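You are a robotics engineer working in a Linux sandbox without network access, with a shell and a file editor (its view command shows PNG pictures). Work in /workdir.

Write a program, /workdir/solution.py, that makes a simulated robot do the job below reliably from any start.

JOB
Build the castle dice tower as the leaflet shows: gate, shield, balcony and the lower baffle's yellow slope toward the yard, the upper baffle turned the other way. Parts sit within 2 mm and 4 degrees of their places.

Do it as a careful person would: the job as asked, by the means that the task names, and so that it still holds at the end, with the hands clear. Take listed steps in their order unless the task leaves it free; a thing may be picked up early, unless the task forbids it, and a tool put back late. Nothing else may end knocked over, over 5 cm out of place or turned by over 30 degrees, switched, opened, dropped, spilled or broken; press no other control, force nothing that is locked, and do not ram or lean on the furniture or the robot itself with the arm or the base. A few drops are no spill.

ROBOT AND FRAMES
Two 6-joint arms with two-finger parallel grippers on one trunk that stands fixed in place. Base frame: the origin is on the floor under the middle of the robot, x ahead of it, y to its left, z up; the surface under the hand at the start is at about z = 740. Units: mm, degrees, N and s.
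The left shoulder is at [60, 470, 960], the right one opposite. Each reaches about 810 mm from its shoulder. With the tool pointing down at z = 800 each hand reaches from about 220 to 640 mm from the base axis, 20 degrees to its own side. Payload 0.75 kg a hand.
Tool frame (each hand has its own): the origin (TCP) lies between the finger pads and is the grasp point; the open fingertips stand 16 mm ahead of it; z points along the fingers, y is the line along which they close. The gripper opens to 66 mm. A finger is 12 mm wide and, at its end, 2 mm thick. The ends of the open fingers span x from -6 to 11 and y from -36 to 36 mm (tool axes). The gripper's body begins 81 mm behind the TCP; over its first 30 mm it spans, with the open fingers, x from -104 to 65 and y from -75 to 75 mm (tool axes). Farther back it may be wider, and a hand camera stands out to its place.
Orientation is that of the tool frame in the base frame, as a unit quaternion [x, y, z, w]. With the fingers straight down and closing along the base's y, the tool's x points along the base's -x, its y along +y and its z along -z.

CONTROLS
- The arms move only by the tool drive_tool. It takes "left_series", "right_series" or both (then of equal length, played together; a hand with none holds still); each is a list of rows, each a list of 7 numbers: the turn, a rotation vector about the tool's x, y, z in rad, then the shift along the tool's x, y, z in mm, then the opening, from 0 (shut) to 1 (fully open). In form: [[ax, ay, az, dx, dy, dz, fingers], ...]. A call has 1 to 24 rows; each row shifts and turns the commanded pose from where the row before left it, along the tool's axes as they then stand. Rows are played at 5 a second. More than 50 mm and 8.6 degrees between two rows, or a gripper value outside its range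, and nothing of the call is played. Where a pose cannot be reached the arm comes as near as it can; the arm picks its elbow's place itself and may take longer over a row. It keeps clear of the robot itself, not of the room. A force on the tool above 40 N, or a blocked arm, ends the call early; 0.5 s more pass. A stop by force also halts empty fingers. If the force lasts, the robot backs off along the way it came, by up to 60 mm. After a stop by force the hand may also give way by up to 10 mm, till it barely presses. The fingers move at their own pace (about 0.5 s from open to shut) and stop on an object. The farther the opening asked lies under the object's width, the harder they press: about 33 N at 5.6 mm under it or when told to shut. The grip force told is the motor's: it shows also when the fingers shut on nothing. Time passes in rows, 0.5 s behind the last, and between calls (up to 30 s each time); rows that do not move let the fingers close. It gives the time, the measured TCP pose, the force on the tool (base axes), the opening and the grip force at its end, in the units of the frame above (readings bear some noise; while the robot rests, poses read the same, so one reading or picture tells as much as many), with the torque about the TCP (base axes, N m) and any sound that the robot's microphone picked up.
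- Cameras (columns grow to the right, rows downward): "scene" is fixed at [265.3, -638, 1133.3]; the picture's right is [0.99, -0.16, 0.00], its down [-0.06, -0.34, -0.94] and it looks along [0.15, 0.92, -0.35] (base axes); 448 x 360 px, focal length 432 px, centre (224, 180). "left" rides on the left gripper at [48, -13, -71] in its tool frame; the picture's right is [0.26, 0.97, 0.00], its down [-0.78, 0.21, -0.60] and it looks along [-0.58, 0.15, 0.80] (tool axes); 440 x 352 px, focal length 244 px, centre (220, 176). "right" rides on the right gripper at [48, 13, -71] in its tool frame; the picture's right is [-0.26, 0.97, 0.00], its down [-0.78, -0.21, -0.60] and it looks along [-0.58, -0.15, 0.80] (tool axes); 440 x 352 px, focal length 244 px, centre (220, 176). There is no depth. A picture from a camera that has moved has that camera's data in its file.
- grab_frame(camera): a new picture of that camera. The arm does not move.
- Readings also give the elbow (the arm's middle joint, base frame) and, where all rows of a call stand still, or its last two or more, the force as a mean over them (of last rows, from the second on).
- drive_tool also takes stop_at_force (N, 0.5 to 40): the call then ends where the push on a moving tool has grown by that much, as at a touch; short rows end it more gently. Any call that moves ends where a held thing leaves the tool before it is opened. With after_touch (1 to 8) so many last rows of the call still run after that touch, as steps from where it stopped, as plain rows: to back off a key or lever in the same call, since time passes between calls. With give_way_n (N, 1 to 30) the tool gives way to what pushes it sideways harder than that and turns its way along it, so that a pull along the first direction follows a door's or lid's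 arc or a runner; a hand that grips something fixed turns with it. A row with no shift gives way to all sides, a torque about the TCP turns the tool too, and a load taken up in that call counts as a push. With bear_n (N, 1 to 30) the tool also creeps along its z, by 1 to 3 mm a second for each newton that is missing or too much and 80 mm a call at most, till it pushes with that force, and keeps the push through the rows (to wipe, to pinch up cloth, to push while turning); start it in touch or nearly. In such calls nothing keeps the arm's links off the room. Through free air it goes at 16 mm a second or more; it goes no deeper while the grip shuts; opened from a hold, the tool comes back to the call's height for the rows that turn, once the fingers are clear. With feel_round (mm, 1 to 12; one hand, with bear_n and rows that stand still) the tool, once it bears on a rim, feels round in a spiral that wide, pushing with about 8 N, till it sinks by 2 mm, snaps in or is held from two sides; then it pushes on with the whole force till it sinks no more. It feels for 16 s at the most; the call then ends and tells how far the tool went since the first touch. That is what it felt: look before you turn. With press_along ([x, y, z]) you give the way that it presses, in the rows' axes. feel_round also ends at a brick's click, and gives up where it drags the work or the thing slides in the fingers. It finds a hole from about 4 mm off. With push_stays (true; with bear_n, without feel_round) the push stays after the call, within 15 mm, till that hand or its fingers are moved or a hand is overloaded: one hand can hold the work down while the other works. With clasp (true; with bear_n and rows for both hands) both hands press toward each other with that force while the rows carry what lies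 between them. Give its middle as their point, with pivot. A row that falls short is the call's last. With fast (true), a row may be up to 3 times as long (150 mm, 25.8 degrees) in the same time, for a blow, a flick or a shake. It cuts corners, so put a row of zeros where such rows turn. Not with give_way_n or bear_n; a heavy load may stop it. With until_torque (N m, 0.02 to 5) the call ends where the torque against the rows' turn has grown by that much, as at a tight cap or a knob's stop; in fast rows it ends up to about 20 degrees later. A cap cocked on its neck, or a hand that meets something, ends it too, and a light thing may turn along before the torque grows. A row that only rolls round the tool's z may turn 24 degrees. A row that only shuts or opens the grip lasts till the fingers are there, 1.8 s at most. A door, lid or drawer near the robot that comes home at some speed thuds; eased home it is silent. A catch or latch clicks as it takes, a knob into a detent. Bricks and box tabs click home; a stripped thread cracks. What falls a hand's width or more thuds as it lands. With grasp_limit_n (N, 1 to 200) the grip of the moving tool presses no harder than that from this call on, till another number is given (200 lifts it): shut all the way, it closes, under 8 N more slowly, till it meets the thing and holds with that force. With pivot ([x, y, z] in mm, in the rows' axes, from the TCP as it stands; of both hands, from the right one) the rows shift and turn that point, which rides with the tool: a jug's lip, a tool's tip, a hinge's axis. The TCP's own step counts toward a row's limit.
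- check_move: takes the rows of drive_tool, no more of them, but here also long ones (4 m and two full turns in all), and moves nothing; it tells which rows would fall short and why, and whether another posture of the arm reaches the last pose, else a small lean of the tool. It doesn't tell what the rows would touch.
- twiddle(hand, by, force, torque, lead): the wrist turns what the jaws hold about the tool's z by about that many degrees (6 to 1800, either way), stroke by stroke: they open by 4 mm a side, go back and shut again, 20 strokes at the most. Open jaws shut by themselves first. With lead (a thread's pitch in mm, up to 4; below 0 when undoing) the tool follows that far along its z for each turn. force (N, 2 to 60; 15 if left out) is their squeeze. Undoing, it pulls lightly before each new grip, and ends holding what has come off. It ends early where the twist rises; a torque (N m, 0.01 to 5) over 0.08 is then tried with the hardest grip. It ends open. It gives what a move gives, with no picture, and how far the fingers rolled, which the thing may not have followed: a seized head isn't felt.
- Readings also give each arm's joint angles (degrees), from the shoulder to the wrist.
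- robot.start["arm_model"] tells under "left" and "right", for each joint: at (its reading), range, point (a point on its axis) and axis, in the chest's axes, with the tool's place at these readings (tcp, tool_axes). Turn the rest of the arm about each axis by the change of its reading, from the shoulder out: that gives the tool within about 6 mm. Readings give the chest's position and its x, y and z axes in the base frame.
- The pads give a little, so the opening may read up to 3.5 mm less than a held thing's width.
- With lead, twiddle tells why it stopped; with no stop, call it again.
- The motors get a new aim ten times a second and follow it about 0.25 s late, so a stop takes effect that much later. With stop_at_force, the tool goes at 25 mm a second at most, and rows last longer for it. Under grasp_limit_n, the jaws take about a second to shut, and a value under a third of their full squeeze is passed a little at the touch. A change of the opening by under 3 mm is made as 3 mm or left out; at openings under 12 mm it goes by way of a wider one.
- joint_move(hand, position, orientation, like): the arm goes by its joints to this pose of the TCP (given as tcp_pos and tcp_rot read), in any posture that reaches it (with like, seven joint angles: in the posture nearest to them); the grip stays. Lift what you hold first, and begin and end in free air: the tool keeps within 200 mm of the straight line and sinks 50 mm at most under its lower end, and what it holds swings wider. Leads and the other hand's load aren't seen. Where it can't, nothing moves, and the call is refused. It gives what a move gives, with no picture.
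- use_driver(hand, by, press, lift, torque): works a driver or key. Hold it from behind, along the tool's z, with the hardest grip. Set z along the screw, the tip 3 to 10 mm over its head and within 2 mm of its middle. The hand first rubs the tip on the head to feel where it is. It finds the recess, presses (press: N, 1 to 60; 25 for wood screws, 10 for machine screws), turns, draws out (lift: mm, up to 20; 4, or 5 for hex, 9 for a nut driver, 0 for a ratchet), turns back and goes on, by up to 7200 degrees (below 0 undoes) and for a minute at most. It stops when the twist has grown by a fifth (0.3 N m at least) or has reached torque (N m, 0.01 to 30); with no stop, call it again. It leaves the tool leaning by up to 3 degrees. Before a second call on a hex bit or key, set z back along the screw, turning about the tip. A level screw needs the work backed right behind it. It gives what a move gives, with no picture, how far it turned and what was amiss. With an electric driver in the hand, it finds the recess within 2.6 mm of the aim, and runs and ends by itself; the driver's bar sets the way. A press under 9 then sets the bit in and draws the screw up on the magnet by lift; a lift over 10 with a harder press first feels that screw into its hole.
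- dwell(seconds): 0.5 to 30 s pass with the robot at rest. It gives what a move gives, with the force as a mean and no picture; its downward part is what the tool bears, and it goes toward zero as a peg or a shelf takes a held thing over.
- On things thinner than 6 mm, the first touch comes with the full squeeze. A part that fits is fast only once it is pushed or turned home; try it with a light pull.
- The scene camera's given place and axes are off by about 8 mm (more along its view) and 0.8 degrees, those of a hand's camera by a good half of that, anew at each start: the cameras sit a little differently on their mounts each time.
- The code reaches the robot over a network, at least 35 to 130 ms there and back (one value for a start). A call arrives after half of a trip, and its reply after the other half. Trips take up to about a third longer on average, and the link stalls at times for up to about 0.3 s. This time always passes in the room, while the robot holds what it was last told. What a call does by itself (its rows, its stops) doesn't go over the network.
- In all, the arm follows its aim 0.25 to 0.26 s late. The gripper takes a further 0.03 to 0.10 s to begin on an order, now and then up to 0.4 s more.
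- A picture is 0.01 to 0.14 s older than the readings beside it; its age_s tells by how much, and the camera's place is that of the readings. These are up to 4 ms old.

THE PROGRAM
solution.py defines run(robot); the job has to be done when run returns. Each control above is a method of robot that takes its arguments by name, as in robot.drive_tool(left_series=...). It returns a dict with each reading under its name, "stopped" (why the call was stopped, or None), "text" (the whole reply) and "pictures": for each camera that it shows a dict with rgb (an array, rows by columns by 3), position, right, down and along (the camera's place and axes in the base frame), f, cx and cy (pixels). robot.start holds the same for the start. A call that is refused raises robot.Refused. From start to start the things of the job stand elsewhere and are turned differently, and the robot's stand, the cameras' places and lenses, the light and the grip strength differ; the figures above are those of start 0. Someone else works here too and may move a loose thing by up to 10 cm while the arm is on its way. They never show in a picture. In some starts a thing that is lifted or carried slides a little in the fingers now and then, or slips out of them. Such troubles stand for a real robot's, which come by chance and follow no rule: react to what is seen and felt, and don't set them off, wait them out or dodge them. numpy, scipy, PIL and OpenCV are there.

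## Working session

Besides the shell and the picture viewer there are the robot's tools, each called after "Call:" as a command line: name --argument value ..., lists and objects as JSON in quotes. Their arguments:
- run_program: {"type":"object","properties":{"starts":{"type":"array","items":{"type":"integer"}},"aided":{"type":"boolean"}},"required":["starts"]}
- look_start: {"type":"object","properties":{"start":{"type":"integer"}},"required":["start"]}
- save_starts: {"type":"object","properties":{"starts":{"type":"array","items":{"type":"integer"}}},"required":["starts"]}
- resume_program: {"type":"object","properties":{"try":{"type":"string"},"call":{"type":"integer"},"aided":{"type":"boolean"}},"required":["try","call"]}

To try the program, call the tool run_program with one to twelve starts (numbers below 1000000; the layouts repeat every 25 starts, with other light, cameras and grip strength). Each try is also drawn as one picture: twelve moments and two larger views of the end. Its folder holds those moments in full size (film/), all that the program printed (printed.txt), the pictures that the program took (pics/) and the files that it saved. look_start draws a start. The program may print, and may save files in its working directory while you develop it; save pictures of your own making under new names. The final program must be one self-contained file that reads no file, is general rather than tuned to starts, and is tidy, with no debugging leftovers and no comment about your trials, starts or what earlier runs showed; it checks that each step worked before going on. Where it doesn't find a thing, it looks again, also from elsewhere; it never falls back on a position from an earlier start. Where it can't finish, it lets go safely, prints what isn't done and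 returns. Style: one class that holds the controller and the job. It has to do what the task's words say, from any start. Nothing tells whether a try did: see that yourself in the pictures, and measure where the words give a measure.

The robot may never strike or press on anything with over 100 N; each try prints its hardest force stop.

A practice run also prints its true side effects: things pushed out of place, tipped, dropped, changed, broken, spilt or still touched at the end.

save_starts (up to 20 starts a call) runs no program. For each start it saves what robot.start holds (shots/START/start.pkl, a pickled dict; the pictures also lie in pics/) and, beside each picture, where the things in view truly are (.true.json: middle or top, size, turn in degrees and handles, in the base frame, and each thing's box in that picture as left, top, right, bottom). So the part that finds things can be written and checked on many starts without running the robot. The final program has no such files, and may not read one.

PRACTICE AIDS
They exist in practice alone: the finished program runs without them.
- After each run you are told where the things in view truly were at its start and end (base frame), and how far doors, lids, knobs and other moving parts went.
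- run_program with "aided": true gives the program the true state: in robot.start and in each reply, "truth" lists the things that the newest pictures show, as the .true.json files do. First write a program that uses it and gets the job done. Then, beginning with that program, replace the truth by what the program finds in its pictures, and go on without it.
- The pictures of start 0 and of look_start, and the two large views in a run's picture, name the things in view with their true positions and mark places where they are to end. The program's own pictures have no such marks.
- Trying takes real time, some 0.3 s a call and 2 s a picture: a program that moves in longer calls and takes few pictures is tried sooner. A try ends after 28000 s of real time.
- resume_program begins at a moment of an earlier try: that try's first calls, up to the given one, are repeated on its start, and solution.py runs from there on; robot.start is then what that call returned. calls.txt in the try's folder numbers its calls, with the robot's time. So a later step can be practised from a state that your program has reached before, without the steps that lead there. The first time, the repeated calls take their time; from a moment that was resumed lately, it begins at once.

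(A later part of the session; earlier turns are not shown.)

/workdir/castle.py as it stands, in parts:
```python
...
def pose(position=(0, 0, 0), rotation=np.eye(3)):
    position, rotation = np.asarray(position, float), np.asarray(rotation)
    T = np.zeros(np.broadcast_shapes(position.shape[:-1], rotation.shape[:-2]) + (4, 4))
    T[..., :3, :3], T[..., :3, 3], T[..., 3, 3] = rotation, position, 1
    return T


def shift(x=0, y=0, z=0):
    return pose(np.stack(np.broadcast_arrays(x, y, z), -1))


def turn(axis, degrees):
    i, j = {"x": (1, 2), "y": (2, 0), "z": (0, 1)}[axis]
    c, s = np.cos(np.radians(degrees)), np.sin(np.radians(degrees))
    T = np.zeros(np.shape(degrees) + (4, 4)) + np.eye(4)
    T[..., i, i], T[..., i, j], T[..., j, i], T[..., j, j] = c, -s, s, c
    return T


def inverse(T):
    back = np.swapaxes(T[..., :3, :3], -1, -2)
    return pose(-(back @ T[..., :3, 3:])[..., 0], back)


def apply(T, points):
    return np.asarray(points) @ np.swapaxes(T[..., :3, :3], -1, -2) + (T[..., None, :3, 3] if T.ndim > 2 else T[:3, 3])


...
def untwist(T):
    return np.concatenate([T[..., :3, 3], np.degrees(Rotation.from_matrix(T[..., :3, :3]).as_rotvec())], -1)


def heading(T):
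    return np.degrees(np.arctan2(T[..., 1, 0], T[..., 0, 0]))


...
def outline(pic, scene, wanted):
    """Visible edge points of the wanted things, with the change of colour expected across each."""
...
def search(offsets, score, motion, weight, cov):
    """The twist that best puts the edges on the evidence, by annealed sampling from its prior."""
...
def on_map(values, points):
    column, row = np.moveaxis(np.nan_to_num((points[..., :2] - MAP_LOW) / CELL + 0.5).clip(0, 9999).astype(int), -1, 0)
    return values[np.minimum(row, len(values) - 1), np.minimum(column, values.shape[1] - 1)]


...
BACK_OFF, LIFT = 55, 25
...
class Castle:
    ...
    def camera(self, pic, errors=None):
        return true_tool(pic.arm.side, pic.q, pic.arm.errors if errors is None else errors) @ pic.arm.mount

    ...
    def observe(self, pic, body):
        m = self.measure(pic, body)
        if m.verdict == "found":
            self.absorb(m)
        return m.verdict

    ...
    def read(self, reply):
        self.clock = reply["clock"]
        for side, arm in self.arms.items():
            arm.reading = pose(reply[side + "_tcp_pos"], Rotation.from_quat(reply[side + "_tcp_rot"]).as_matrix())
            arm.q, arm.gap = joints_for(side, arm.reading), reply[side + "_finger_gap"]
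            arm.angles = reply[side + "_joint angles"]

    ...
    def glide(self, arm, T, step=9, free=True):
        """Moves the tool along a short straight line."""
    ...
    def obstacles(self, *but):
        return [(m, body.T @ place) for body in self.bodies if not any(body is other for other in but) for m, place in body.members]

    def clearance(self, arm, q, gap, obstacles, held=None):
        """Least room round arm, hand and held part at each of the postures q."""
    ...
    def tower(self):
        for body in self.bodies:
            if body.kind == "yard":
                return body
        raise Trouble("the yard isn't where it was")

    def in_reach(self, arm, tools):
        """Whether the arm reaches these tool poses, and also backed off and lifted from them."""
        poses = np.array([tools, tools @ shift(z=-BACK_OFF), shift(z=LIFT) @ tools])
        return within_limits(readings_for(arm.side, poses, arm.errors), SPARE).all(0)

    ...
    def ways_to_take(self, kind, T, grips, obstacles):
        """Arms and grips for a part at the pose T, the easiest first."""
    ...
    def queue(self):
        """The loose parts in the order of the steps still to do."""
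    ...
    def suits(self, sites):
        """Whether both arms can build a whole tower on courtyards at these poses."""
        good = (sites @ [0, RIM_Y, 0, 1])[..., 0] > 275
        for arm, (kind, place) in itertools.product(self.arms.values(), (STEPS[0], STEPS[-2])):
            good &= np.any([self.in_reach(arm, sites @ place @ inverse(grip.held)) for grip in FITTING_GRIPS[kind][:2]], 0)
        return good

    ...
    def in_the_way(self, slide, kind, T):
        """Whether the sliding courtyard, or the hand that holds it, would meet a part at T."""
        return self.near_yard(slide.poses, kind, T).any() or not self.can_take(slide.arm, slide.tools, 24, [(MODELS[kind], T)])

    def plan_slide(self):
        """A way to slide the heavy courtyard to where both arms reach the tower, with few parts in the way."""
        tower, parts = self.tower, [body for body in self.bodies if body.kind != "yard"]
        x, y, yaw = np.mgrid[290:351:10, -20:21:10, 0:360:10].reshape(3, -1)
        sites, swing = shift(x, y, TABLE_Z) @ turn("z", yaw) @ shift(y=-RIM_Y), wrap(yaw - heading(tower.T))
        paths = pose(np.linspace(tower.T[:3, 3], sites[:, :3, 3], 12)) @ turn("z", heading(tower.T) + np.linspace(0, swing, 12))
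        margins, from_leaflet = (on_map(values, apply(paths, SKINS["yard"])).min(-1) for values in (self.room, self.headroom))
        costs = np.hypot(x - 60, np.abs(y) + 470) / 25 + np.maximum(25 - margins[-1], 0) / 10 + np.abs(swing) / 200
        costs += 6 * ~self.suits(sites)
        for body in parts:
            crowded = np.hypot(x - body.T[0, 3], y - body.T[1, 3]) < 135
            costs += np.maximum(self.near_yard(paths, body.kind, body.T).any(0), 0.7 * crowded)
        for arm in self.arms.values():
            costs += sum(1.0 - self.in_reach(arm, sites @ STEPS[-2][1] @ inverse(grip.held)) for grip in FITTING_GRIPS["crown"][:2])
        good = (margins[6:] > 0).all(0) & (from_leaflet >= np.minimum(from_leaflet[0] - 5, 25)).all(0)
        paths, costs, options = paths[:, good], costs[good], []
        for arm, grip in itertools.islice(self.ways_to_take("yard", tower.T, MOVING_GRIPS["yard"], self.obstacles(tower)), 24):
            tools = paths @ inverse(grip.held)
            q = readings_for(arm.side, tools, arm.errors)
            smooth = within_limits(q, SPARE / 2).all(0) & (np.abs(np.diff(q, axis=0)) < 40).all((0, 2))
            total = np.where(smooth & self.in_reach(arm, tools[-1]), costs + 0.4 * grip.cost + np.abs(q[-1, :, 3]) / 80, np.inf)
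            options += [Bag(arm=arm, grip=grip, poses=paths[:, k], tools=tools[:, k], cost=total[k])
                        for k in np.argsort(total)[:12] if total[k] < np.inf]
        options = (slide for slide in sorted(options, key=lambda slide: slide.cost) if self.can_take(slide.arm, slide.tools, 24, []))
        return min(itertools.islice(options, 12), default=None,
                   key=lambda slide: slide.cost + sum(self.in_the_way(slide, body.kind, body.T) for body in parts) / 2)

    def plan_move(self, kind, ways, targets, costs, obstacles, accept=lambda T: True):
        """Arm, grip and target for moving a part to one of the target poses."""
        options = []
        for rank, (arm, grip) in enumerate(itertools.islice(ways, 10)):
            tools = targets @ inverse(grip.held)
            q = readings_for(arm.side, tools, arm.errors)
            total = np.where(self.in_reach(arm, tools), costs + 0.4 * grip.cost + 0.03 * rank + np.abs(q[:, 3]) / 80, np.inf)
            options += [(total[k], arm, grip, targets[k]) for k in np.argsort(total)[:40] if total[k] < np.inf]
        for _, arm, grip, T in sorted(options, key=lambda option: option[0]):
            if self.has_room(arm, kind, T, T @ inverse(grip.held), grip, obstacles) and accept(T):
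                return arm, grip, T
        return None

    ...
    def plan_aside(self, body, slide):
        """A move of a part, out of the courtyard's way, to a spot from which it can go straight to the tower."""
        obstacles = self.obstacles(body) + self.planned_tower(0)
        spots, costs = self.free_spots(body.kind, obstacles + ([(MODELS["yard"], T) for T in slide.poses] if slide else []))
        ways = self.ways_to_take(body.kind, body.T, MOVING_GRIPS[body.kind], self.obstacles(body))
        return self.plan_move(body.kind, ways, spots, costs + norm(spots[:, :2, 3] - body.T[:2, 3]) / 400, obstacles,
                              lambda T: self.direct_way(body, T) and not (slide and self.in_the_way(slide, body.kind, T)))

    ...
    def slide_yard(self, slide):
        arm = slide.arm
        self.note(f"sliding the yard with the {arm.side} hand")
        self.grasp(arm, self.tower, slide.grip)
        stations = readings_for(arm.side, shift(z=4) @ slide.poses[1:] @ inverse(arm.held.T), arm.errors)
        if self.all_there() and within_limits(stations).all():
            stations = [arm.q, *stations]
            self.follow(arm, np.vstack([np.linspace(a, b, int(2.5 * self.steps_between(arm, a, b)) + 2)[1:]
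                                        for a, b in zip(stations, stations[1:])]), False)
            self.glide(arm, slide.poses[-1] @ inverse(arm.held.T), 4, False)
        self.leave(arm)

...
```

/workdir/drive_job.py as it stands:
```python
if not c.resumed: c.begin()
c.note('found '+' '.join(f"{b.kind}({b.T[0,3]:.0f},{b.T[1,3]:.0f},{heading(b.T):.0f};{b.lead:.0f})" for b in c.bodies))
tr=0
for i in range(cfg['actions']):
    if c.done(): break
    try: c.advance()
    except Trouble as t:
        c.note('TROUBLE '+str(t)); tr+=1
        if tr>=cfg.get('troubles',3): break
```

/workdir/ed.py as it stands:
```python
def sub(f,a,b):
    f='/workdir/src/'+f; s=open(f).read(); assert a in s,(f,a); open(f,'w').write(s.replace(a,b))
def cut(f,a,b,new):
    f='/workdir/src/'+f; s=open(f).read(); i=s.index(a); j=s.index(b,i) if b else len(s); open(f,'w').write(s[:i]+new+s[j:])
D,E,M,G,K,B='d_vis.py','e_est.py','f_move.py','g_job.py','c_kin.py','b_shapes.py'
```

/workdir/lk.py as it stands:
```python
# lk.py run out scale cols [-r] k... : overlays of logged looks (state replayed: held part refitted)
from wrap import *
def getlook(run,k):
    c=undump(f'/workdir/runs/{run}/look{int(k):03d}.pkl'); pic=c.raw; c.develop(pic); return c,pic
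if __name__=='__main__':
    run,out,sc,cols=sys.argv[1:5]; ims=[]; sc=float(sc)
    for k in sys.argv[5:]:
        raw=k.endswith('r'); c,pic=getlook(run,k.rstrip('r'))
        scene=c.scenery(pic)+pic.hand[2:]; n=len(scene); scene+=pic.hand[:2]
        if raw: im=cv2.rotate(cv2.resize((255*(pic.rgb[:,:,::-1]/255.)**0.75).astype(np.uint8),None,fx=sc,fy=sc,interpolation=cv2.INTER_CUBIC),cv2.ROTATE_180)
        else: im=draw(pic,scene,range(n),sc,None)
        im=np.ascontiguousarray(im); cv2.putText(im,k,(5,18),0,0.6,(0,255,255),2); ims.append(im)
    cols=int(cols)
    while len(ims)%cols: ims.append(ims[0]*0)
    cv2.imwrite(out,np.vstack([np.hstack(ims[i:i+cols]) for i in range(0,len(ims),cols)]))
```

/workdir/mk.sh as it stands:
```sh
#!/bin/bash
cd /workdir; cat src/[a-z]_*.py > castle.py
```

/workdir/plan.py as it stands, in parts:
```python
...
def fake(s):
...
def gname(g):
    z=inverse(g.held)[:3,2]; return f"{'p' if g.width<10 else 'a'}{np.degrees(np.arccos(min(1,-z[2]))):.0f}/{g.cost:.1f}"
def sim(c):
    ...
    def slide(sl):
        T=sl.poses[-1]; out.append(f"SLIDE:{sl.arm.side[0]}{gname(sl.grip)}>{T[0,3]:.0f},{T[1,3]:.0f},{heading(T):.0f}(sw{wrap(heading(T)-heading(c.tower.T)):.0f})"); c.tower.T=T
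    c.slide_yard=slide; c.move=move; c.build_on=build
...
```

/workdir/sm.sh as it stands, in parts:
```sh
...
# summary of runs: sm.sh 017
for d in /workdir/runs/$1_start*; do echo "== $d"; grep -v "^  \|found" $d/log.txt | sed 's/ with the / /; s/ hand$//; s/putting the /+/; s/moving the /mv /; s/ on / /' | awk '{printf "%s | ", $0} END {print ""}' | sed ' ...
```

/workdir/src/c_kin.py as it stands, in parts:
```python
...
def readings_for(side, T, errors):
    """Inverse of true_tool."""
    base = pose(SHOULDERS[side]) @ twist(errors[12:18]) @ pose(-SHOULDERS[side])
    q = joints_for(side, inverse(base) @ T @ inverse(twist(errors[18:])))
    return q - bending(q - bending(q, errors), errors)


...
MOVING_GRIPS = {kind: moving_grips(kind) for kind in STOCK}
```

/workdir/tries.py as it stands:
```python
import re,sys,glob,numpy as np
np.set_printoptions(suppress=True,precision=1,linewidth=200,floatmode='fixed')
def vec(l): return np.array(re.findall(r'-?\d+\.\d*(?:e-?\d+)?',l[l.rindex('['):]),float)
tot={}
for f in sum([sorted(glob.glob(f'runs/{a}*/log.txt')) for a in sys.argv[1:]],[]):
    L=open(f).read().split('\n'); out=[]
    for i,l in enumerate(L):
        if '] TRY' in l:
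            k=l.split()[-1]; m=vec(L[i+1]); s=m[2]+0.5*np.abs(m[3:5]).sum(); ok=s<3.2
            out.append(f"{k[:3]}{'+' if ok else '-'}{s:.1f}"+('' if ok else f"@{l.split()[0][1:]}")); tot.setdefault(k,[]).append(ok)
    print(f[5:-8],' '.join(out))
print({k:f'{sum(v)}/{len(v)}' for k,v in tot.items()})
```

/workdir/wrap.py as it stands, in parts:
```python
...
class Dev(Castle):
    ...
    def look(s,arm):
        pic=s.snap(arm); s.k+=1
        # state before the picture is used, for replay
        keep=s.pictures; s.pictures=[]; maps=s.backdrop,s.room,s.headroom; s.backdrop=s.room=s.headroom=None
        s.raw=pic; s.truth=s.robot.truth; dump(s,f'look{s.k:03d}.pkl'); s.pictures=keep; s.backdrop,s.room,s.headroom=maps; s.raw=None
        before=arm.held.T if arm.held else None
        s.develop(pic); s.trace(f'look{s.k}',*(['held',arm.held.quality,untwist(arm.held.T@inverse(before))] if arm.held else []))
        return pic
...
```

```bash
cd /workdir && cat > t24.py <<'E'
from plan import *
c=fake(7); t=c.tower
print([(b.kind,b.T[:2,3].round(),round(heading(b.T))) for b in c.bodies])
ways=list(itertools.islice(c.ways_to_take('yard',t.T,MOVING_GRIPS['yard'],c.obstacles(t)),24)); print([(a.side[0],gname(g)) for a,g in ways])
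s=c.plan_slide(); print(s and (s.cost,s.poses[-1][:3,3],heading(s.poses[-1])))
print(on_map(c.headroom,apply(t.T,SKINS['yard'])).min())
if s:
    c.site=s.poses[-1]
    for b in c.queue():
        if c.in_the_way(s,b.kind,b.T): print(b.kind,len(list(itertools.islice(c.ways_to_take(b.kind,b.T,MOVING_GRIPS[b.kind],c.obstacles(b)),10))),bool(c.plan_aside(b,s)))
E
python t24.py
```

```text
[('gate', array([522., 245.]), 45), ('crown', array([424., 146.]), 158), ('balcony', array([ 526., -142.]), -109), ('turret', array([439.,  47.]), 1), ('yard', array([571.,  59.]), -74), ('baffle', array([573., 400.]), 31), ('shield', array([ 564., -254.]), -82), ('baffle', array([622., -80.]), -103), ('ramp', array([ 353., -105.]), -6)]
[('l', 'p15/3.5'), ('l', 'p15/3.5'), ('l', 'p15/3.5'), ('l', 'p15/3.7'), ('l', 'p15/3.5'), ('l', 'p15/3.7'), ('l', 'p15/3.7'), ('l', 'p15/3.7'), ('l', 'p15/3.7'), ('l', 'p15/3.7'), ('l', 'p15/4.0'), ('l', 'p15/3.7'), ('l', 'p15/4.0'), ('l', 'p15/3.7'), ('l', 'p15/4.0'), ('l', 'p15/4.0'), ('l', 'p15/4.0'), ('l', 'p15/4.0'), ('l', 'p15/4.0'), ('l', 'p15/4.0'), ('l', 'p25/4.5'), ('l', 'p25/4.5'), ('l', 'p25/4.5'), ('l', 'p25/4.5')]
None
67.9535
```

```bash
cd /workdir && cat >> t24.py <<'E'
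arm,g=ways[0]
sites=shift(290,0,740)@turn('z',-70)@shift(y=-RIM_Y)
P=pose(np.linspace(t.T[:3,3],sites[:3,3],12))@turn('z',np.linspace(heading(t.T),-70,12))
for arm,g in ways[:6]:
    q=readings_for('left',P@inverse(g.held),arm.errors); print(q[[0,-1]],c.clearance(arm,q,24,[]).round(),c.in_reach(arm,P[-1]@inverse(g.held)))
print(on_map(c.room,apply(P,SKINS['yard'])).min(-1))
E
python t24.py | tail -14
```

```text
67.9535
[[-40.93  58.36  50.25 -13.74  58.42  38.37]
 [-75.31  38.28  90.46  -1.42  35.32  -6.08]] [ 18.  18.  18.  18.  18.  18.  18.  12.  -5.  -5. -18. -18.] True
[[ -42.83   58.52   49.92   10.98   63.5   -63.41]
 [ -77.06   40.14   86.72   15.16   55.85 -107.18]] [ 18.  18.  18.  18.  18.  18.  18.  18.   2. -10. -18. -18.] True
[[-43.    59.01  48.96  10.22  65.03 116.84]
 [-77.11  40.53  85.98  13.66  56.49  73.7 ]] [18. 18. 18. 18. 18. 18. 18. -9. -9. -9. -9. -9.] True
[[-40.54  56.75  53.48 -14.02  56.89  39.13]
 [-75.4   37.25  92.51  -1.32  34.29  -6.26]] [ 18.  18.  18.  18.  18.  18.  18.  10.  -5.  -5. -18. -18.] True
[[ -41.09   57.86   51.28  -12.42   58.31 -142.4 ]
 [ -75.6    38.23   90.59   -0.44   36.37  172.85]] [18. 18. 18. 18. 18. 18. 18. -2. -9. -9. -9. -9.] False
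[[ -43.43   57.52   51.92   11.19   62.67  -64.32]
 [ -77.89   40.29   86.42   15.05   56.21 -107.87]] [ 18.  18.  18.  18.  18.  18.  18.  18.  -3. -16. -18. -18.] True
[ 67.95  95.98 125.   150.   180.   205.75 178.77 147.8  119.84  91.89  61.92  36.97]
```

```bash
cd /workdir && python - <<'E'
from ed import *
sub(G,'''        costs += 6 * ~self.suits(sites)
''','')
cut(G,'        good = (margins[6:] > 0)','    def plan_move','''        good = self.suits(sites) & (margins[6:] > 0).all(0) & (from_leaflet >= np.minimum(from_leaflet[0] - 5, 25)).all(0)
        best, options = [k for k in np.argsort(costs) if good[k]][:40], []
        for arm, grip in itertools.islice(self.ways_to_take("yard", tower.T, MOVING_GRIPS["yard"], self.obstacles(tower)), 12):
            for k in best:
                tools = self.as_far_as_possible(arm, paths[:, k] @ inverse(grip.held))
                if len(tools) > 3:
                    cost = costs[k] + 0.4 * grip.cost + (len(tools) < 12) * (3 - len(tools) / 6)
                    options.append(Bag(arm=arm, grip=grip, poses=paths[:, k], tools=tools, cost=cost))
        return min(sorted(options, key=lambda slide: slide.cost)[:12], default=None,
                   key=lambda slide: slide.cost + sum(self.in_the_way(slide, body.kind, body.T) for body in parts) / 2)

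    def as_far_as_possible(self, arm, tools):
        """The first of these tool poses, as long as the hand can follow them and leave them."""
        q = readings_for(arm.side, tools, arm.errors)
        fine = self.in_reach(arm, tools) & (np.abs(np.diff(q, axis=0, prepend=q[:1])) < 40).all(1)
        for back in (0, BACK_OFF):
            fine[fine] = self.clearance(arm, readings_for(arm.side, tools[fine] @ shift(z=-back), arm.errors), 24, []) > 0
        return tools[:np.argmin([*fine, False])]

''')
sub(G,'''        stations = readings_for(arm.side, shift(z=4) @ slide.poses[1:] @ inverse(arm.held.T), arm.errors)
''','''        tools = slide.poses[1:len(slide.tools)] @ inverse(arm.held.T)
        stations = readings_for(arm.side, shift(z=4) @ tools, arm.errors)
''')
sub(G,'''self.glide(arm, slide.poses[-1] @ inverse(arm.held.T), 4, False)''','''self.glide(arm, tools[-1], 4, False)''')
s=open('plan.py').read().replace("T=sl.poses[-1]; out.append(f\"SLIDE:","T=sl.poses[len(sl.tools)-1]; out.append(f\"SLIDE{len(sl.tools)}:"); open('plan.py','w').write(s)
E
./mk.sh;  (python plan.py 0 1 2 3 4 5 > tmp/p1.txt 2>&1 & python plan.py 6 7 8 9 10 11 > tmp/p2.txt 2>&1; wait); cat tmp/p1.txt tmp/p2.txt | sed 's/ +ra.*//'; grep -c TROUBLE tmp/p[12].txt
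```

```text
0 3s SLIDE12:lp0/2.0>311,25,140(sw5) balc:ra0/0.0>390,-240,-135
1 6s shie:la0/0.0>470,460,15 baff:ra0/0.0>450,-400,15 SLIDE12:lp15/3.5>320,11,110(sw10)
2 6s shie:ra0/0.0>390,-260,-90 SLIDE12:lp0/2.5>322,-6,80(sw11) crow:rp33/5.5>470,-440,15 baff:lp45/7.0>450,400,-30 turr:ra25/2.5>490,-320,-165 baff:lp40/6.5>470,560,165
3 5s SLIDE12:lp0/2.0>262,-16,-60(sw-0) crow:rp15/3.5>470,-360,105
4 2s SLIDE12:lp0/2.0>296,32,170(sw-5) crow:ra25/2.5>450,-360,-75
5 6s ramp:la0/0.0>410,280,-75 crow:la0/0.0>450,560,-30 SLIDE12:lp0/2.0>285,-21,-50(sw22)
6 5s baff:la0/0.0>390,240,-105 SLIDE12:rp0/2.0>320,32,180(sw6) baff:lp0/2.5>450,380,90 turr:ra25/2.5>390,-240,165
7 13s turr:la0/0.0>390,280,135 SLIDE10:lp15/3.5>315,15,-95(sw-21) SLIDE12:lp0/2.0>258,6,-100(sw-5)
8 6s baff:la0/0.0>370,200,-150 shie:ra0/0.0>450,-380,15 SLIDE12:lp40/6.2>320,-11,70(sw0) turr:ra25/2.5>470,-500,120
9 5s gate:la0/0.0>410,300,180 SLIDE12:lp0/2.5>325,21,130(sw37) crow:ra25/3.1>410,-260,-60 balc:ra15/1.5>470,-400,-75 baff:la33/6.3>450,540,105
10 5s gate:la0/0.0>450,420,180 SLIDE12:rp0/2.0>284,32,-170(sw-71) crow:rp25/12.5>450,-360,-150 ramp:la40/4.2>470,560,75
11 6s balc:la0/0.0>430,520,-150 crow:la0/0.0>530,220,-15 SLIDE12:lp0/2.0>260,-11,-70(sw2) gate:la33/3.9>390,240,30
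tmp/p1.txt:0
tmp/p2.txt:0
```

```bash
cd /workdir && cp drive_job.py drive.py && echo '{"actions":50,"troubles":6,"resume":"","repeat":0}' > cfg.json && sed -i 's/s\/moving the \/mv \/;/s\/moving the \/mv \/; s\/: stopped in row \\([0-9]*\\).*\/ r\\1\/;/' sm.sh && cat sm.sh
```

```text
#!/bin/bash
# summary of runs: sm.sh 017
for d in /workdir/runs/$1_start*; do echo "== $d"; grep -v "^  \|found" $d/log.txt | sed 's/ with the / /; s/ hand$//; s/putting the /+/; s/moving the /mv /; s/: stopped in row \([0-9]*\).*/ r\1/; s/ on / /' | awk '{printf "%s | ", $0} END {print ""}' | sed 's/\[\([0-9]*\) [0-9]*s [0-9]*r\]/\1/g' | cut -c1-1500; done
```

Call:
run_program --starts '[1,7,8,9,10,11]' --aided true

```text
start 1: the program ran to its end; ended at 558 s after 334 calls; force stops 0; side effects: none; picture: runs/025_start1/film.png
truly, at the start (base frame, mm): castle courtyard middle [556.0, 75.0, 754.0], turned 100.0 degrees; beige ramp middle [378.0, 162.0, 755.0], turned 161.0 degrees; gate storey middle [379.0, 315.0, 762.0], turned 161.0 degrees; baffle floor middle [403.0, -18.0, 750.0], turned -65.0 degrees; shield storey middle [294.0, 45.0, 756.0], turned 171.0 degrees; baffle floor middle [481.0, 272.0, 750.0], turned -175.0 degrees; balcony storey middle [474.0, -225.0, 756.0], turned 147.0 degrees; battlements middle [599.0, 240.0, 755.0], turned -39.0 degrees; red roofed turret middle [493.0, -29.0, 758.0], turned -90.0 degrees
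truly, at the end (base frame, mm): castle courtyard middle [333.0, 8.0, 754.0], turned 102.0 degrees; beige ramp middle [302.0, 2.0, 771.0], turned 101.0 degrees; gate storey middle [301.0, 2.0, 778.0], turned 102.0 degrees; baffle floor middle [301.0, 2.0, 850.0], turned -78.0 degrees; shield storey middle [301.0, 2.0, 828.0], turned 102.0 degrees; baffle floor middle [301.0, 2.0, 806.0], turned 102.0 degrees; balcony storey middle [305.0, 2.0, 872.0], turned 102.0 degrees; battlements middle [301.0, 1.0, 899.0], turned 103.0 degrees; red roofed turret middle [270.0, 16.0, 924.0], turned -77.0 degrees
calls 334 real 855 members [9]

start 7: the program ran to its end; ended at 398 s after 243 calls; force stops 0; side effects: none; picture: runs/025_start7/film.png
truly, at the start (base frame, mm): castle courtyard middle [567.0, 51.0, 754.0], turned -75.0 degrees; beige ramp middle [347.0, -110.0, 755.0], turned -6.0 degrees; gate storey middle [519.0, 236.0, 762.0], turned 45.0 degrees; baffle floor middle [615.0, -88.0, 750.0], turned -103.0 degrees; shield storey middle [556.0, -260.0, 756.0], turned -82.0 degrees; baffle floor middle [571.0, 390.0, 750.0], turned 31.0 degrees; balcony storey middle [515.0, -147.0, 756.0], turned -109.0 degrees; battlements middle [421.0, 139.0, 755.0], turned 157.0 degrees; red roofed turret middle [434.0, 41.0, 758.0], turned -32.0 degrees
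truly, at the end (base frame, mm): castle courtyard middle [298.0, 13.0, 754.0], turned -108.0 degrees; beige ramp middle [329.0, 3.0, 771.0], turned -109.0 degrees; gate storey middle [519.0, 236.0, 762.0], turned 45.0 degrees; baffle floor middle [406.0, -285.0, 750.0], turned 89.0 degrees; shield storey middle [556.0, -260.0, 756.0], turned -82.0 degrees; baffle floor middle [571.0, 390.0, 750.0], turned 31.0 degrees; balcony storey middle [515.0, -147.0, 756.0], turned -109.0 degrees; battlements middle [421.0, 139.0, 755.0], turned 157.0 degrees; red roofed turret middle [394.0, 271.0, 758.0], turned 117.0 degrees
calls 243 real 589 members [1]

start 8: the program ran to its end; ended at 625 s after 363 calls; force stops 0; side effects: none; picture: runs/025_start8/film.png
truly, at the start (base frame, mm): castle courtyard middle [590.0, 18.0, 754.0], turned 70.0 degrees; beige ramp middle [449.0, 301.0, 755.0], turned -66.0 degrees; gate storey middle [615.0, 319.0, 762.0], turned -84.0 degrees; baffle floor middle [634.0, 235.0, 750.0], turned 105.0 degrees; shield storey middle [429.0, -74.0, 756.0], turned -20.0 degrees; baffle floor middle [403.0, 53.0, 750.0], turned 51.0 degrees; balcony storey middle [431.0, -220.0, 756.0], turned -121.0 degrees; battlements middle [578.0, -203.0, 755.0], turned 180.0 degrees; red roofed turret middle [644.0, -151.0, 758.0], turned -65.0 degrees
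truly, at the end (base frame, mm): castle courtyard middle [331.0, -10.0, 754.0], turned 71.0 degrees; beige ramp middle [301.0, 0.0, 771.0], turned 71.0 degrees; gate storey middle [301.0, 0.0, 778.0], turned 71.0 degrees; baffle floor middle [301.0, 0.0, 850.0], turned -108.0 degrees; shield storey middle [301.0, 0.0, 828.0], turned 72.0 degrees; baffle floor middle [301.0, 0.0, 806.0], turned 71.0 degrees; balcony storey middle [305.0, -1.0, 872.0], turned 72.0 degrees; battlements middle [301.0, 0.0, 899.0], turned 72.0 degrees; red roofed turret middle [282.0, 28.0, 924.0], turned 64.0 degrees
calls 363 real 938 members [9]

start 9: the program ran to its end; ended at 558 s after 336 calls; force stops 0; side effects: none; picture: runs/025_start9/film.png
truly, at the start (base frame, mm): castle courtyard middle [569.0, 176.0, 754.0], turned 94.0 degrees; beige ramp middle [567.0, 435.0, 755.0], turned -144.0 degrees; gate storey middle [425.0, 228.0, 762.0], turned 177.0 degrees; baffle floor middle [585.0, 304.0, 750.0], turned 173.0 degrees; shield storey middle [444.0, -17.0, 756.0], turned -72.0 degrees; baffle floor middle [725.0, 309.0, 750.0], turned -61.0 degrees; balcony storey middle [594.0, -187.0, 756.0], turned -130.0 degrees; battlements middle [554.0, 18.0, 755.0], turned 158.0 degrees; red roofed turret middle [433.0, -95.0, 758.0], turned -179.0 degrees
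truly, at the end (base frame, mm): castle courtyard middle [340.0, 31.0, 754.0], turned 124.0 degrees; beige ramp middle [314.0, 13.0, 771.0], turned 124.0 degrees; gate storey middle [314.0, 13.0, 778.0], turned 124.0 degrees; baffle floor middle [314.0, 13.0, 806.0], turned 124.0 degrees; shield storey middle [313.0, 13.0, 828.0], turned 124.0 degrees; baffle floor middle [313.0, 13.0, 850.0], turned -56.0 degrees; balcony storey middle [317.0, 16.0, 872.0], turned 124.0 degrees; battlements middle [314.0, 13.0, 899.0], turned 124.0 degrees; red roofed turret middle [280.0, 16.0, 924.0], turned -175.0 degrees
calls 336 real 832 members [9]

start 10: the program ran to its end; ended at 580 s after 338 calls; force stops 0; side effects: none; picture: runs/025_start10/film.png
truly, at the start (base frame, mm): castle courtyard middle [462.0, -94.0, 754.0], turned -99.0 degrees; beige ramp middle [666.0, 122.0, 755.0], turned -117.0 degrees; gate storey middle [361.0, 34.0, 762.0], turned 144.0 degrees; baffle floor middle [491.0, 268.0, 750.0], turned 142.0 degrees; shield storey middle [363.0, 144.0, 756.0], turned -63.0 degrees; baffle floor middle [516.0, 142.0, 750.0], turned 69.0 degrees; balcony storey middle [572.0, -242.0, 756.0], turned -78.0 degrees; battlements middle [644.0, -52.0, 755.0], turned -4.0 degrees; red roofed turret middle [368.0, -228.0, 758.0], turned 72.0 degrees
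truly, at the end (base frame, mm): castle courtyard middle [284.0, 27.0, 754.0], turned -170.0 degrees; beige ramp middle [290.0, -4.0, 771.0], turned -170.0 degrees; gate storey middle [290.0, -4.0, 778.0], turned -170.0 degrees; baffle floor middle [290.0, -4.0, 850.0], turned 10.0 degrees; shield storey middle [290.0, -4.0, 828.0], turned -170.0 degrees; baffle floor middle [290.0, -4.0, 806.0], turned -170.0 degrees; balcony storey middle [290.0, 0.0, 872.0], turned -170.0 degrees; battlements middle [291.0, -5.0, 899.0], turned -170.0 degrees; red roofed turret middle [274.0, -35.0, 924.0], turned 99.0 degrees
calls 338 real 871 members [9]

start 11: the program ran to its end; ended at 620 s after 359 calls; force stops 0; side effects: none; picture: runs/025_start11/film.png
truly, at the start (base frame, mm): castle courtyard middle [400.0, 321.0, 754.0], turned -73.0 degrees; beige ramp middle [535.0, 528.0, 755.0], turned -174.0 degrees; gate storey middle [601.0, 77.0, 762.0], turned -178.0 degrees; baffle floor middle [589.0, 396.0, 750.0], turned 98.0 degrees; shield storey middle [423.0, -131.0, 756.0], turned -103.0 degrees; baffle floor middle [349.0, 463.0, 750.0], turned -60.0 degrees; balcony storey middle [323.0, 137.0, 756.0], turned 142.0 degrees; battlements middle [481.0, 194.0, 755.0], turned 67.0 degrees; red roofed turret middle [437.0, 72.0, 758.0], turned 86.0 degrees
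truly, at the end (base frame, mm): castle courtyard middle [315.0, 7.0, 754.0], turned 51.0 degrees; gate storey middle [290.0, 26.0, 778.0], turned 51.0 degrees; baffle floor middle [289.0, 26.0, 850.0], turned -128.0 degrees; shield storey middle [290.0, 26.0, 828.0], turned 52.0 degrees; baffle floor middle [290.0, 26.0, 806.0], turned 52.0 degrees; balcony storey middle [293.0, 24.0, 872.0], turned 52.0 degrees; battlements middle [289.0, 27.0, 899.0], turned 52.0 degrees; red roofed turret middle [282.0, 60.0, 924.0], turned 78.0 degrees
calls 359 real 960 members [9]
```

```bash
cd /workdir && ./sm.sh 025; python tries.py 025
```

```text
== /workdir/runs/025_start1
32 mv shield right | 51 mv baffle right | 71 sliding the yard left | 75 TROUBLE the yard isn't where it was | 78 mv ramp left | 97 sliding the yard left | 110 +ramp left | 136 +gate left | 165 +baffle left | 192 +shield right | 218 +baffle right | 239 +balcony right | 261 +crown left | 299 +turret right | 334 end | 
== /workdir/runs/025_start10
32 mv gate left | 35 TROUBLE the gate isn't where it was | 37 mv gate left | 57 sliding the yard right | 74 mv crown right | 96 mv ramp left | 116 +ramp left | 144 +gate left | 180 +baffle left | 206 +shield left | 233 +baffle left | 258 +balcony right | 285 +crown right | 311 +turret right | 338 end | 
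== /workdir/runs/025_start11
32 mv balcony left | 49 sliding the yard left | 63 TROUBLE the yard isn't where it was | 66 mv gate left | 85 +ramp left | 117 TROUBLE the ramp doesn't sit right | 117 +ramp left | 140 +gate left | 173 +baffle left | 198 +shield right | 227 +baffle left | 256 +balcony left | 285 +crown left | 317 +turret left | 359 end | 
== /workdir/runs/025_start7
32 mv turret left | 55 sliding the yard left | 69 +ramp right | 98 TROUBLE the ramp doesn't sit right | 98 mv baffle right | 117 +ramp left | 143 TROUBLE the ramp doesn't sit right | 143 +ramp left | 169 TROUBLE the ramp doesn't sit right | 169 +ramp left | 193 TROUBLE the ramp doesn't sit right | 193 +ramp left | 217 TROUBLE the ramp doesn't sit right | 217 +ramp left | 243 TROUBLE the ramp doesn't sit right | 243 end | 
== /workdir/runs/025_start8
32 mv baffle left | 52 mv shield right | 71 sliding the yard left | 87 mv baffle left | 104 mv turret right | 127 +ramp left | 156 +gate left | 190 +baffle left | 218 +shield right | 249 +baffle left | 276 +balcony right | 306 +crown right | 337 +turret right | 363 end | 
== /workdir/runs/025_start9
32 mv gate left | 35 TROUBLE the gate isn't where it was | 37 taking another look at the gate | 39 sliding the yard left | 58 mv crown right | 80 mv balcony right | 96 mv baffle left | 119 +ramp left | 146 +gate left | 174 +baffle left | 200 +shield right | 234 +baffle left | 261 +balcony right | 286 +crown right | 311 +turret right | 336 end | 
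025_start1 ram+2.5 gat+0.3 baf+0.8 shi+1.5 baf+-0.4 bal+0.5 cro-5.5@286 cro+0.7 tur+1.4
025_start10 ram+0.7 gat+1.4 baf+0.2 shi+1.6 baf+0.5 bal+0.5 cro+-0.2 tur+0.1
025_start11 ram+2.8 ram+2.4 gat+0.8 baf+1.2 shi+1.2 baf+1.0 bal+0.9 cro+1.9 tur-9.9@345 tur+1.6
025_start7 ram+2.2 ram+1.7 ram+3.0 ram+1.0 ram+2.6 ram+2.3
025_start8 ram+1.7 gat+0.9 baf+1.0 shi+0.9 baf+1.0 bal+1.0 cro+0.1 tur+-1.5
025_start9 ram-3.8@143 gat+1.7 baf+0.6 shi+-0.0 baf+0.3 bal+2.0 cro+0.4 tur+0.1
{'ramp': '11/12', 'gate': '5/5', 'baffle': '10/10', 'shield': '5/5', 'balcony': '5/5', 'crown': '5/6', 'turret': '5/6'}
```

```bash
cd /workdir && grep -H -B4 -A1 "placed" runs/025_start7/log.txt | cut -d/ -f3- | cut -c9-140 | head -42; grep -h -A1 "placed" runs/02[05]_start*/log.txt | grep -B1 standoff | grep placed | awk '{print $4,$5,$6,$7,$8,$9,$10,$11}' | head -0; for d in runs/02[05]_start*; do echo $d $(grep -m1 placed $d/log.txt | cut -c1-90); done; grep -B8 "isn't where" runs/025_start11/log.txt | cut -c1-130
```

```text
  [95 177s] standoff [ 0.32 -0.54  0.7  -2.81  0.2  -0.19]
  [98 181s] look16
  [98 181s]      yard found 0.51 0.98 748 [-0.14  0.06 -0.21 -0.02  0.13 -0.04]
  [98 181s]      ramp found 0.43 0.97 516 [ 0.26 -0.29  4.48  0.74 -0.25 -0.36]
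  [98 181s] placed found [ 0.35 -0.3   4.17  0.61 -0.3  -0.35]
  [98 181s] standoff [ 0.35 -0.3   4.17  0.61 -0.3  -0.35]

  [140 256s] standoff [-0.02 -0.73  1.59  0.08 -0.15  0.02]
  [143 260s] look28
  [143 260s]      yard found 0.45 0.97 1164 [-0.04  0.01 -0.02 -0.04 -0.38 -0.1 ]
  [143 260s]      ramp found 0.4 0.84 636 [-0.52 -0.64  4.28  3.88  1.37  0.58]
  [143 260s] placed found [-0.43 -0.68  3.93  3.48  1.23  0.63]
  [143 260s] standoff [-0.43 -0.68  3.93  3.48  1.23  0.63]

  [166 292s] standoff [ 0.51 -0.75  1.46 -2.62  0.4  -0.17]
  [169 296s] look35
  [169 296s]      yard found 0.5 0.96 1165 [-0.4  -0.08  0.16 -0.13 -0.17 -0.05]
  [169 296s]      ramp found 0.5 0.95 638 [-0.05 -0.27  3.9   3.51  1.8   0.21]
  [169 296s] placed found [ 0.33 -0.24  3.59  3.1   1.72  0.26]
  [169 296s] standoff [ 0.33 -0.24  3.59  3.1   1.72  0.26]

  [190 325s] standoff [ 0.97  0.28  0.81 -0.25  0.06  0.16]
  [193 330s] look42
  [193 330s]      yard found 0.43 0.97 1246 [ 0.01 -0.16  0.04 -0.12 -0.11 -0.21]
  [193 330s]      ramp found 0.45 0.87 642 [ 0.64 -0.44  4.07  3.22  1.5   0.38]
  [193 330s] placed found [ 0.49 -0.32  3.74  2.85  1.5   0.59]
  [193 330s] standoff [ 0.49 -0.32  3.74  2.85  1.5   0.59]

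  [214 358s] standoff [ 0.15 -0.89  2.33  0.01 -0.47 -0.  ]
  [217 362s] look49
  [217 362s]      yard found 0.44 0.96 1316 [ 0.05 -0.06  0.13 -0.15  0.15 -0.1 ]
  [217 362s]      ramp found 0.45 0.87 631 [ 0.01 -0.39  4.51  4.4   1.31  0.63]
  [217 362s] placed found [-0.12 -0.39  4.12  3.87  1.3   0.76]
  [217 362s] standoff [-0.12 -0.39  4.12  3.87  1.3   0.76]

  [240 394s] standoff [ 0.66 -0.08  1.04 -2.48  0.13 -0.53]
  [243 398s] look56
  [243 398s]      yard found 0.49 0.98 1122 [-0.23 -0.24  0.06 -0.2  -0.36 -0.05]
  [243 398s]      ramp found 0.48 0.87 635 [ 0.27 -0.47  4.12  3.21  1.47  0.08]
  [243 398s] placed found [ 0.47 -0.29  3.79  2.81  1.45  0.15]
  [243 398s] standoff [ 0.47 -0.29  3.79  2.81  1.45  0.15]
runs/020_start1
runs/020_start2 [184 348s] placed found [ 0.3 0.65 0.67 -1.19 -0.14 0.21]
runs/020_start3 [115 216s] placed found [-0.04 -0.74 0.91 -0.46 1.17 0.65]
runs/020_start6 [153 272s] placed found [ 0.02 -0.5 1.26 0.32 -0.48 -0.12]
runs/020_start7
runs/020_start8 [169 300s] placed found [-0.27 2.4 1.16 -0.59 -0.2 -0.14]
runs/025_start1 [136 234s] placed found [ 1.46 0.93 1.78 -0.63 -0.9 0.44]
runs/025_start10 [144 266s] placed found [ 0.18 0.68 2.48 0.7 0.4 -0.23]
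runs/025_start11 [117 219s] placed found [ 0.7 -0.14 3.64 1.13 0.89 0.08]
runs/025_start7 [98 181s] placed found [ 0.35 -0.3 4.17 0.61 -0.3 -0.35]
runs/025_start8 [156 277s] placed found [ 0.13 -0.95 3.21 0.3 0.68 0.29]
runs/025_start9 [146 253s] placed found [ 0.18 -0.26 3.75 0.42 -0.08 0.34]
  [52 99s] look6
  [52 99s]      yard found 0.58 0.92 2237 [ 0.06  0.06 -0.68 -0.35  0.36 -0.15]
  [53 101s]   settle 0 [-0.08 -0.51 -0.12 -0.03  0.01 -0.13] > [-0.08 -0.51 -0.12 -0.03  0.01 -0.13] 0.34
  [54 104s]   settle 0 [-0.98 -0.39 -0.51  0.28 -0.13  0.09] > [-0.98 -0.39 -0.51  0.28 -0.13  0.09] 0.79
  [55 104s] look7
  [55 104s]      yard found 0.56 0.92 1604 [-1.35 -0.85 -0.24 -0.28  0.51  0.12]
  [63 124s] look8
  [63 124s]      yard absent 0.17 0.59 2001 [ 3.46 10.92 -5.52  0.31 -0.43 -2.7 ]
[63 124s 180r] TROUBLE the yard isn't where it was
```

```bash
cd /workdir && python - <<'E'
from lk import *
ims=[]
for run,k in(('025_start7',16),('025_start7',28),('025_start7',27)):
    c,pic=getlook(run,k); t=c.tower; c.observe(pic,t)
    v=inverse(c.camera(pic)); pic.up=v[:3,2]
    sc=[(MODELS['ramp'],v@t.T@STEPS[0][1]),(MODELS['yard'],v@t.T)]+pic.hand[:2]
    e=outline(pic,sc,[0]); lo=np.maximum(e.pixel.min(0)-25,0).astype(int); hi=(e.pixel.max(0)+25).astype(int)
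    raw=cv2.rotate(cv2.resize((255*(pic.rgb[lo[1]:hi[1],lo[0]:hi[0],::-1]/255.)**0.9).astype(np.uint8),None,fx=3.5,fy=3.5,interpolation=cv2.INTER_CUBIC),cv2.ROTATE_180)
    e2=outline(pic,sc,[0,1]); ov=cv2.rotate(raw,cv2.ROTATE_180).copy()
    for u in (e2.pixel-lo+0.5)*3.5-0.5: cv2.circle(ov,(int(u[0]*4),int(u[1]*4)),4,(255,0,255),-1,cv2.LINE_AA,2)
    im=np.vstack([raw,cv2.rotate(ov,cv2.ROTATE_180)]); ims.append(im)
H=max(i.shape[0] for i in ims); cv2.imwrite('tmp/a.png',np.hstack([np.pad(i,((0,H-i.shape[0]),(0,4),(0,0))) for i in ims]))
E
```

```text
(no output)
```

View /workdir/tmp/a.png

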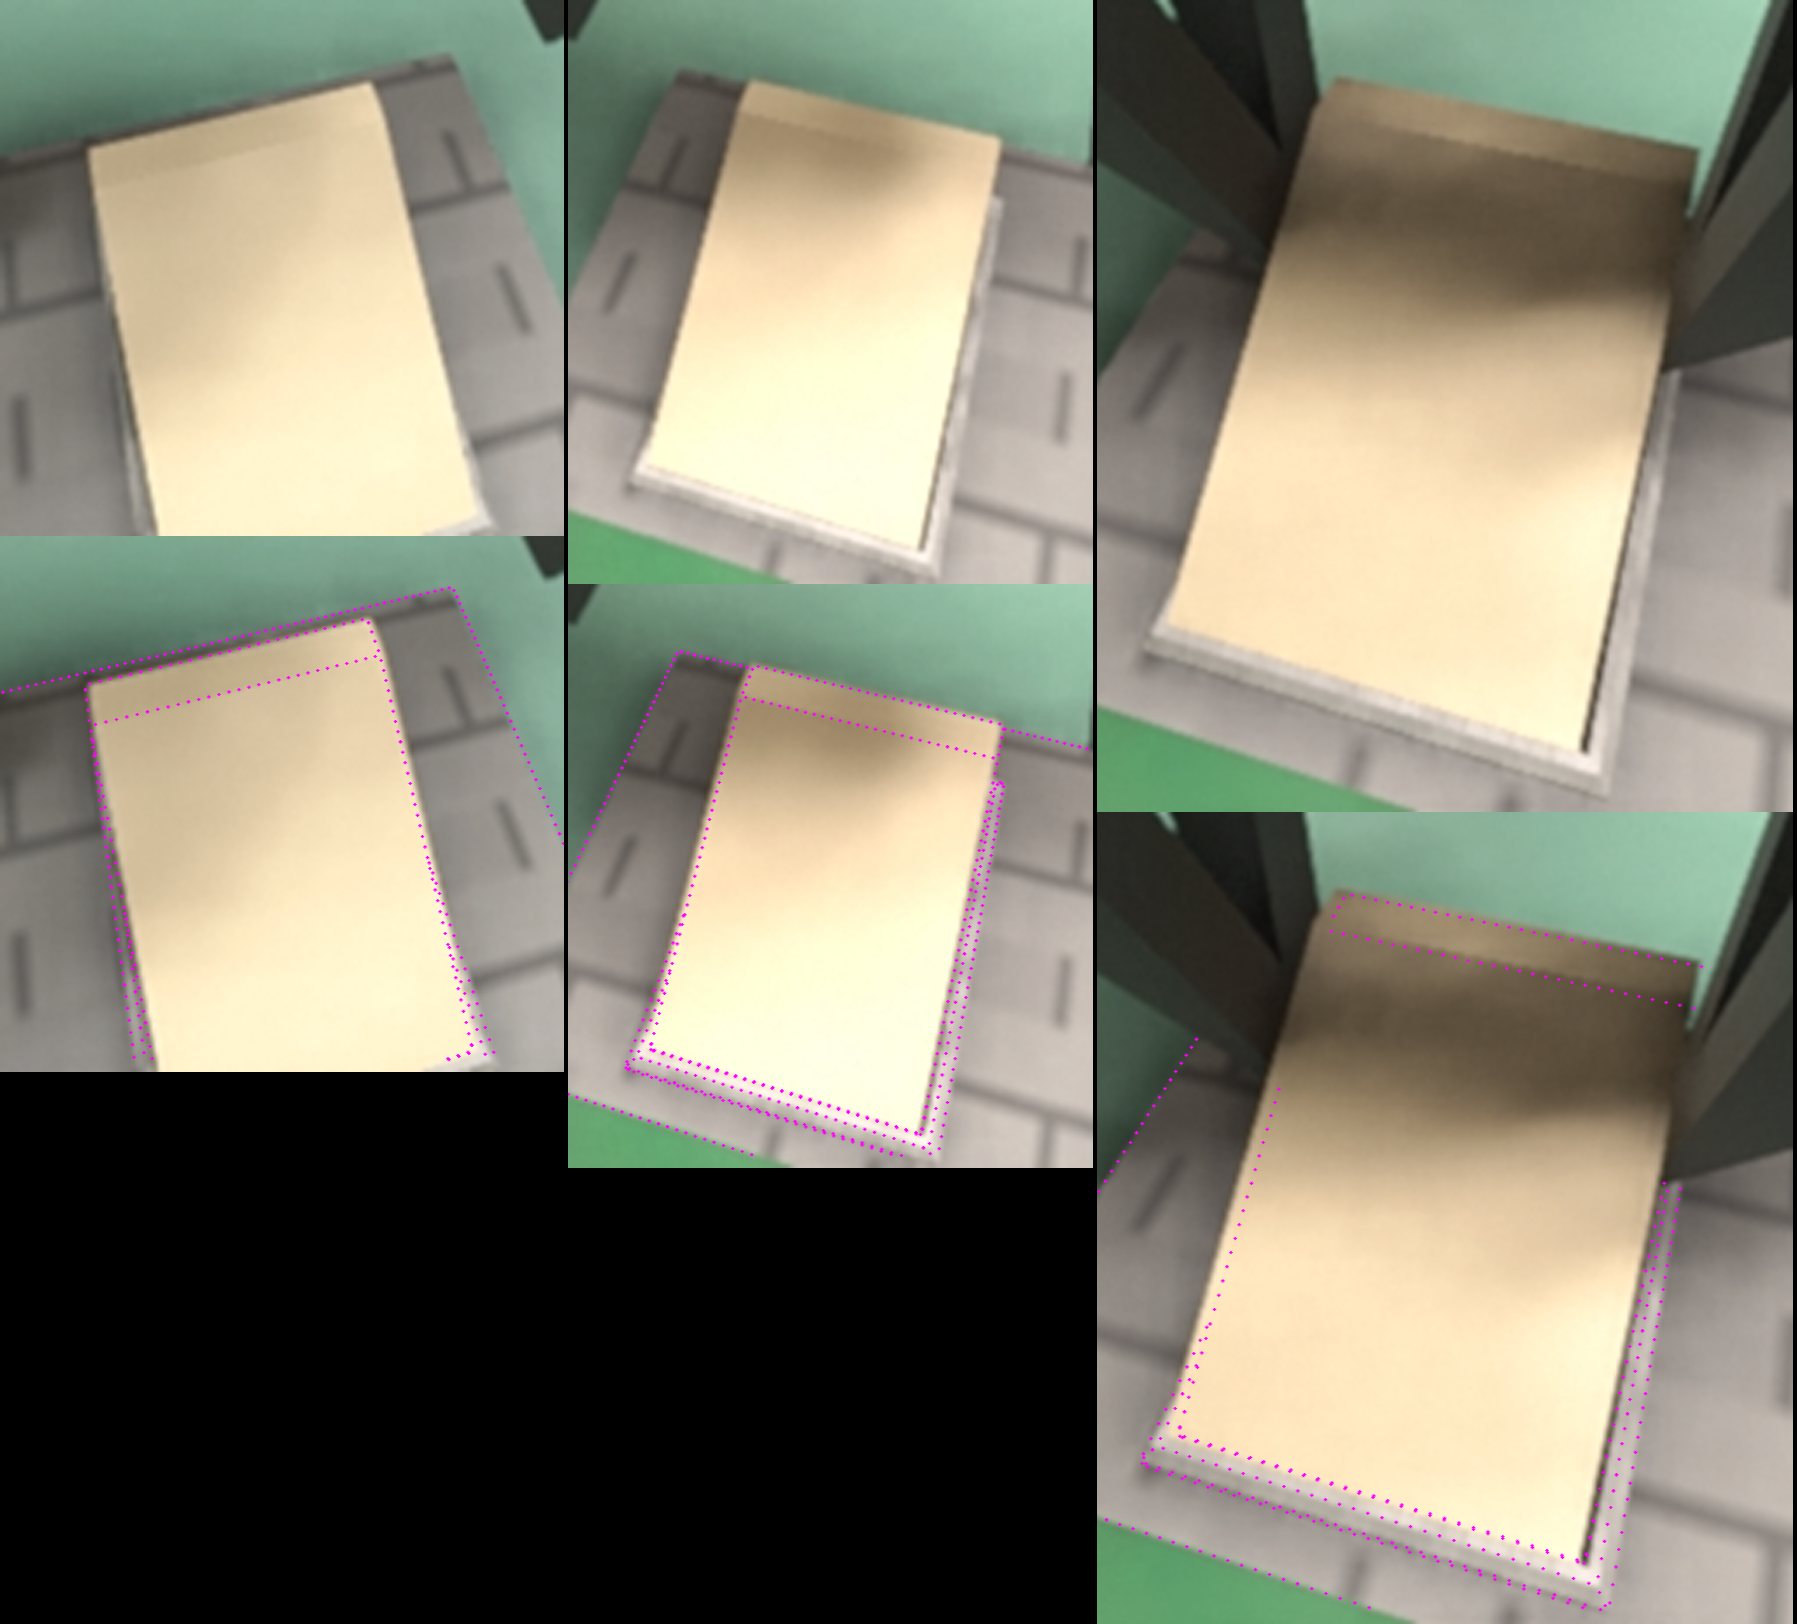

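```bash
cd /workdir && cat > t25.py <<'E'
from wrap import *
import re
from lk import getlook
cases=[]
for f in sorted(glob.glob('runs/02[05]_start*/log.txt')):
    k=None
    for l in open(f):
        m=re.search(r'\] look(\d+)',l)
        if m: k=int(m[1])
        if '] placed' in l: cases.append((f.split('/')[1],k))
ev0=C.evidence
res={}
for run,k in cases:
    for g in map(float,sys.argv[1:]):
        c,pic=getlook(run,k); rgb=pic.rgb; pic.rgb=(150*(rgb/150)**g).astype(np.float32)
        def ev(p,e,reach,g=g):
            o,s,st=ev0(p,e,reach); return o,s,st
        t=c.tower; body=c.bodies[-1]; place=inverse(t.T)@body.T
        c.observe(pic,t); v=c.observe(pic,body); miss=untwist(inverse(t.T@place)@body.T)
        res.setdefault((body.kind,g),[]).append(miss)
for (kind,g),v in sorted(res.items()):
    v=np.array(v); print(kind,g,len(v),'mean',v.mean(0),'sd',v.std(0),'z',v[:,2].round(1) if kind=='ramp' else '')
E
python t25.py 1 2.2
```

```text
baffle 1.0 18 mean [-0.13 -0.16  0.58 -0.21  0.02 -0.07] sd [0.35 0.5  0.33 0.81 0.41 0.23] z 
baffle 2.2 18 mean [-0.06 -0.16  0.71 -0.45 -0.14 -0.  ] sd [0.35 0.59 0.32 0.76 0.32 0.21] z 
balcony 1.0 9 mean [ 0.16 -0.09  0.01  0.13 -0.1   0.01] sd [0.57 0.75 0.21 0.14 0.29 0.19] z 
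balcony 2.2 9 mean [ 0.23 -0.38 -0.03 -0.31 -0.22  0.02] sd [0.57 0.73 0.12 0.19 0.42 0.23] z 
crown 1.0 9 mean [-0.08  0.07 -0.52  0.34  0.63 -0.19] sd [0.58 0.36 0.31 0.36 0.4  0.27] z 
crown 2.2 9 mean [-0.22 -0.03  0.01 -0.04  0.42 -0.21] sd [0.56 0.28 0.26 0.3  0.54 0.25] z 
gate 1.0 9 mean [-0.02 -0.15  0.6   0.03  0.16  0.  ] sd [0.38 0.36 0.26 0.44 0.4  0.17] z 
gate 2.2 9 mean [ 0.04 -0.16  0.55  0.12  0.19  0.01] sd [0.27 0.5  0.3  0.28 0.24 0.2 ] z 
ramp 1.0 16 mean [0.24 0.05 2.84 1.04 0.55 0.23] sd [0.42 0.84 1.22 1.58 0.79 0.32] z [0.7 0.9 1.3 1.2 1.8 2.5 3.6 3.2 4.2 3.9 3.6 3.7 4.1 3.8 3.2 3.8]
ramp 2.2 16 mean [ 0.3  -0.27  1.23 -0.44  0.22 -0.  ] sd [0.65 0.98 1.84 1.67 0.9  0.32] z [ 0.6  0.4  0.9 -1.7 -0.9 -0.2  1.7 -0.7  4.8  0.9  0.2  3.8  1.4  3.8  0.8  3.9]
shield 1.0 9 mean [ 0.18 -0.23  0.25  0.06 -0.08  0.01] sd [0.38 0.27 0.24 0.21 0.16 0.24] z 
shield 2.2 9 mean [ 0.04 -0.47  0.35 -0.24  0.15  0.02] sd [0.37 0.56 0.46 0.54 0.42 0.28] z 
turret 1.0 9 mean [ 0.36  0.31 -0.06  0.14  0.23 -0.12] sd [0.67 0.47 1.05 0.82 0.83 0.09] z 
turret 2.2 9 mean [ 0.39  0.1  -0.82 -0.12 -0.08 -0.12] sd [0.67 0.48 0.83 0.94 1.44 0.13] z 
```

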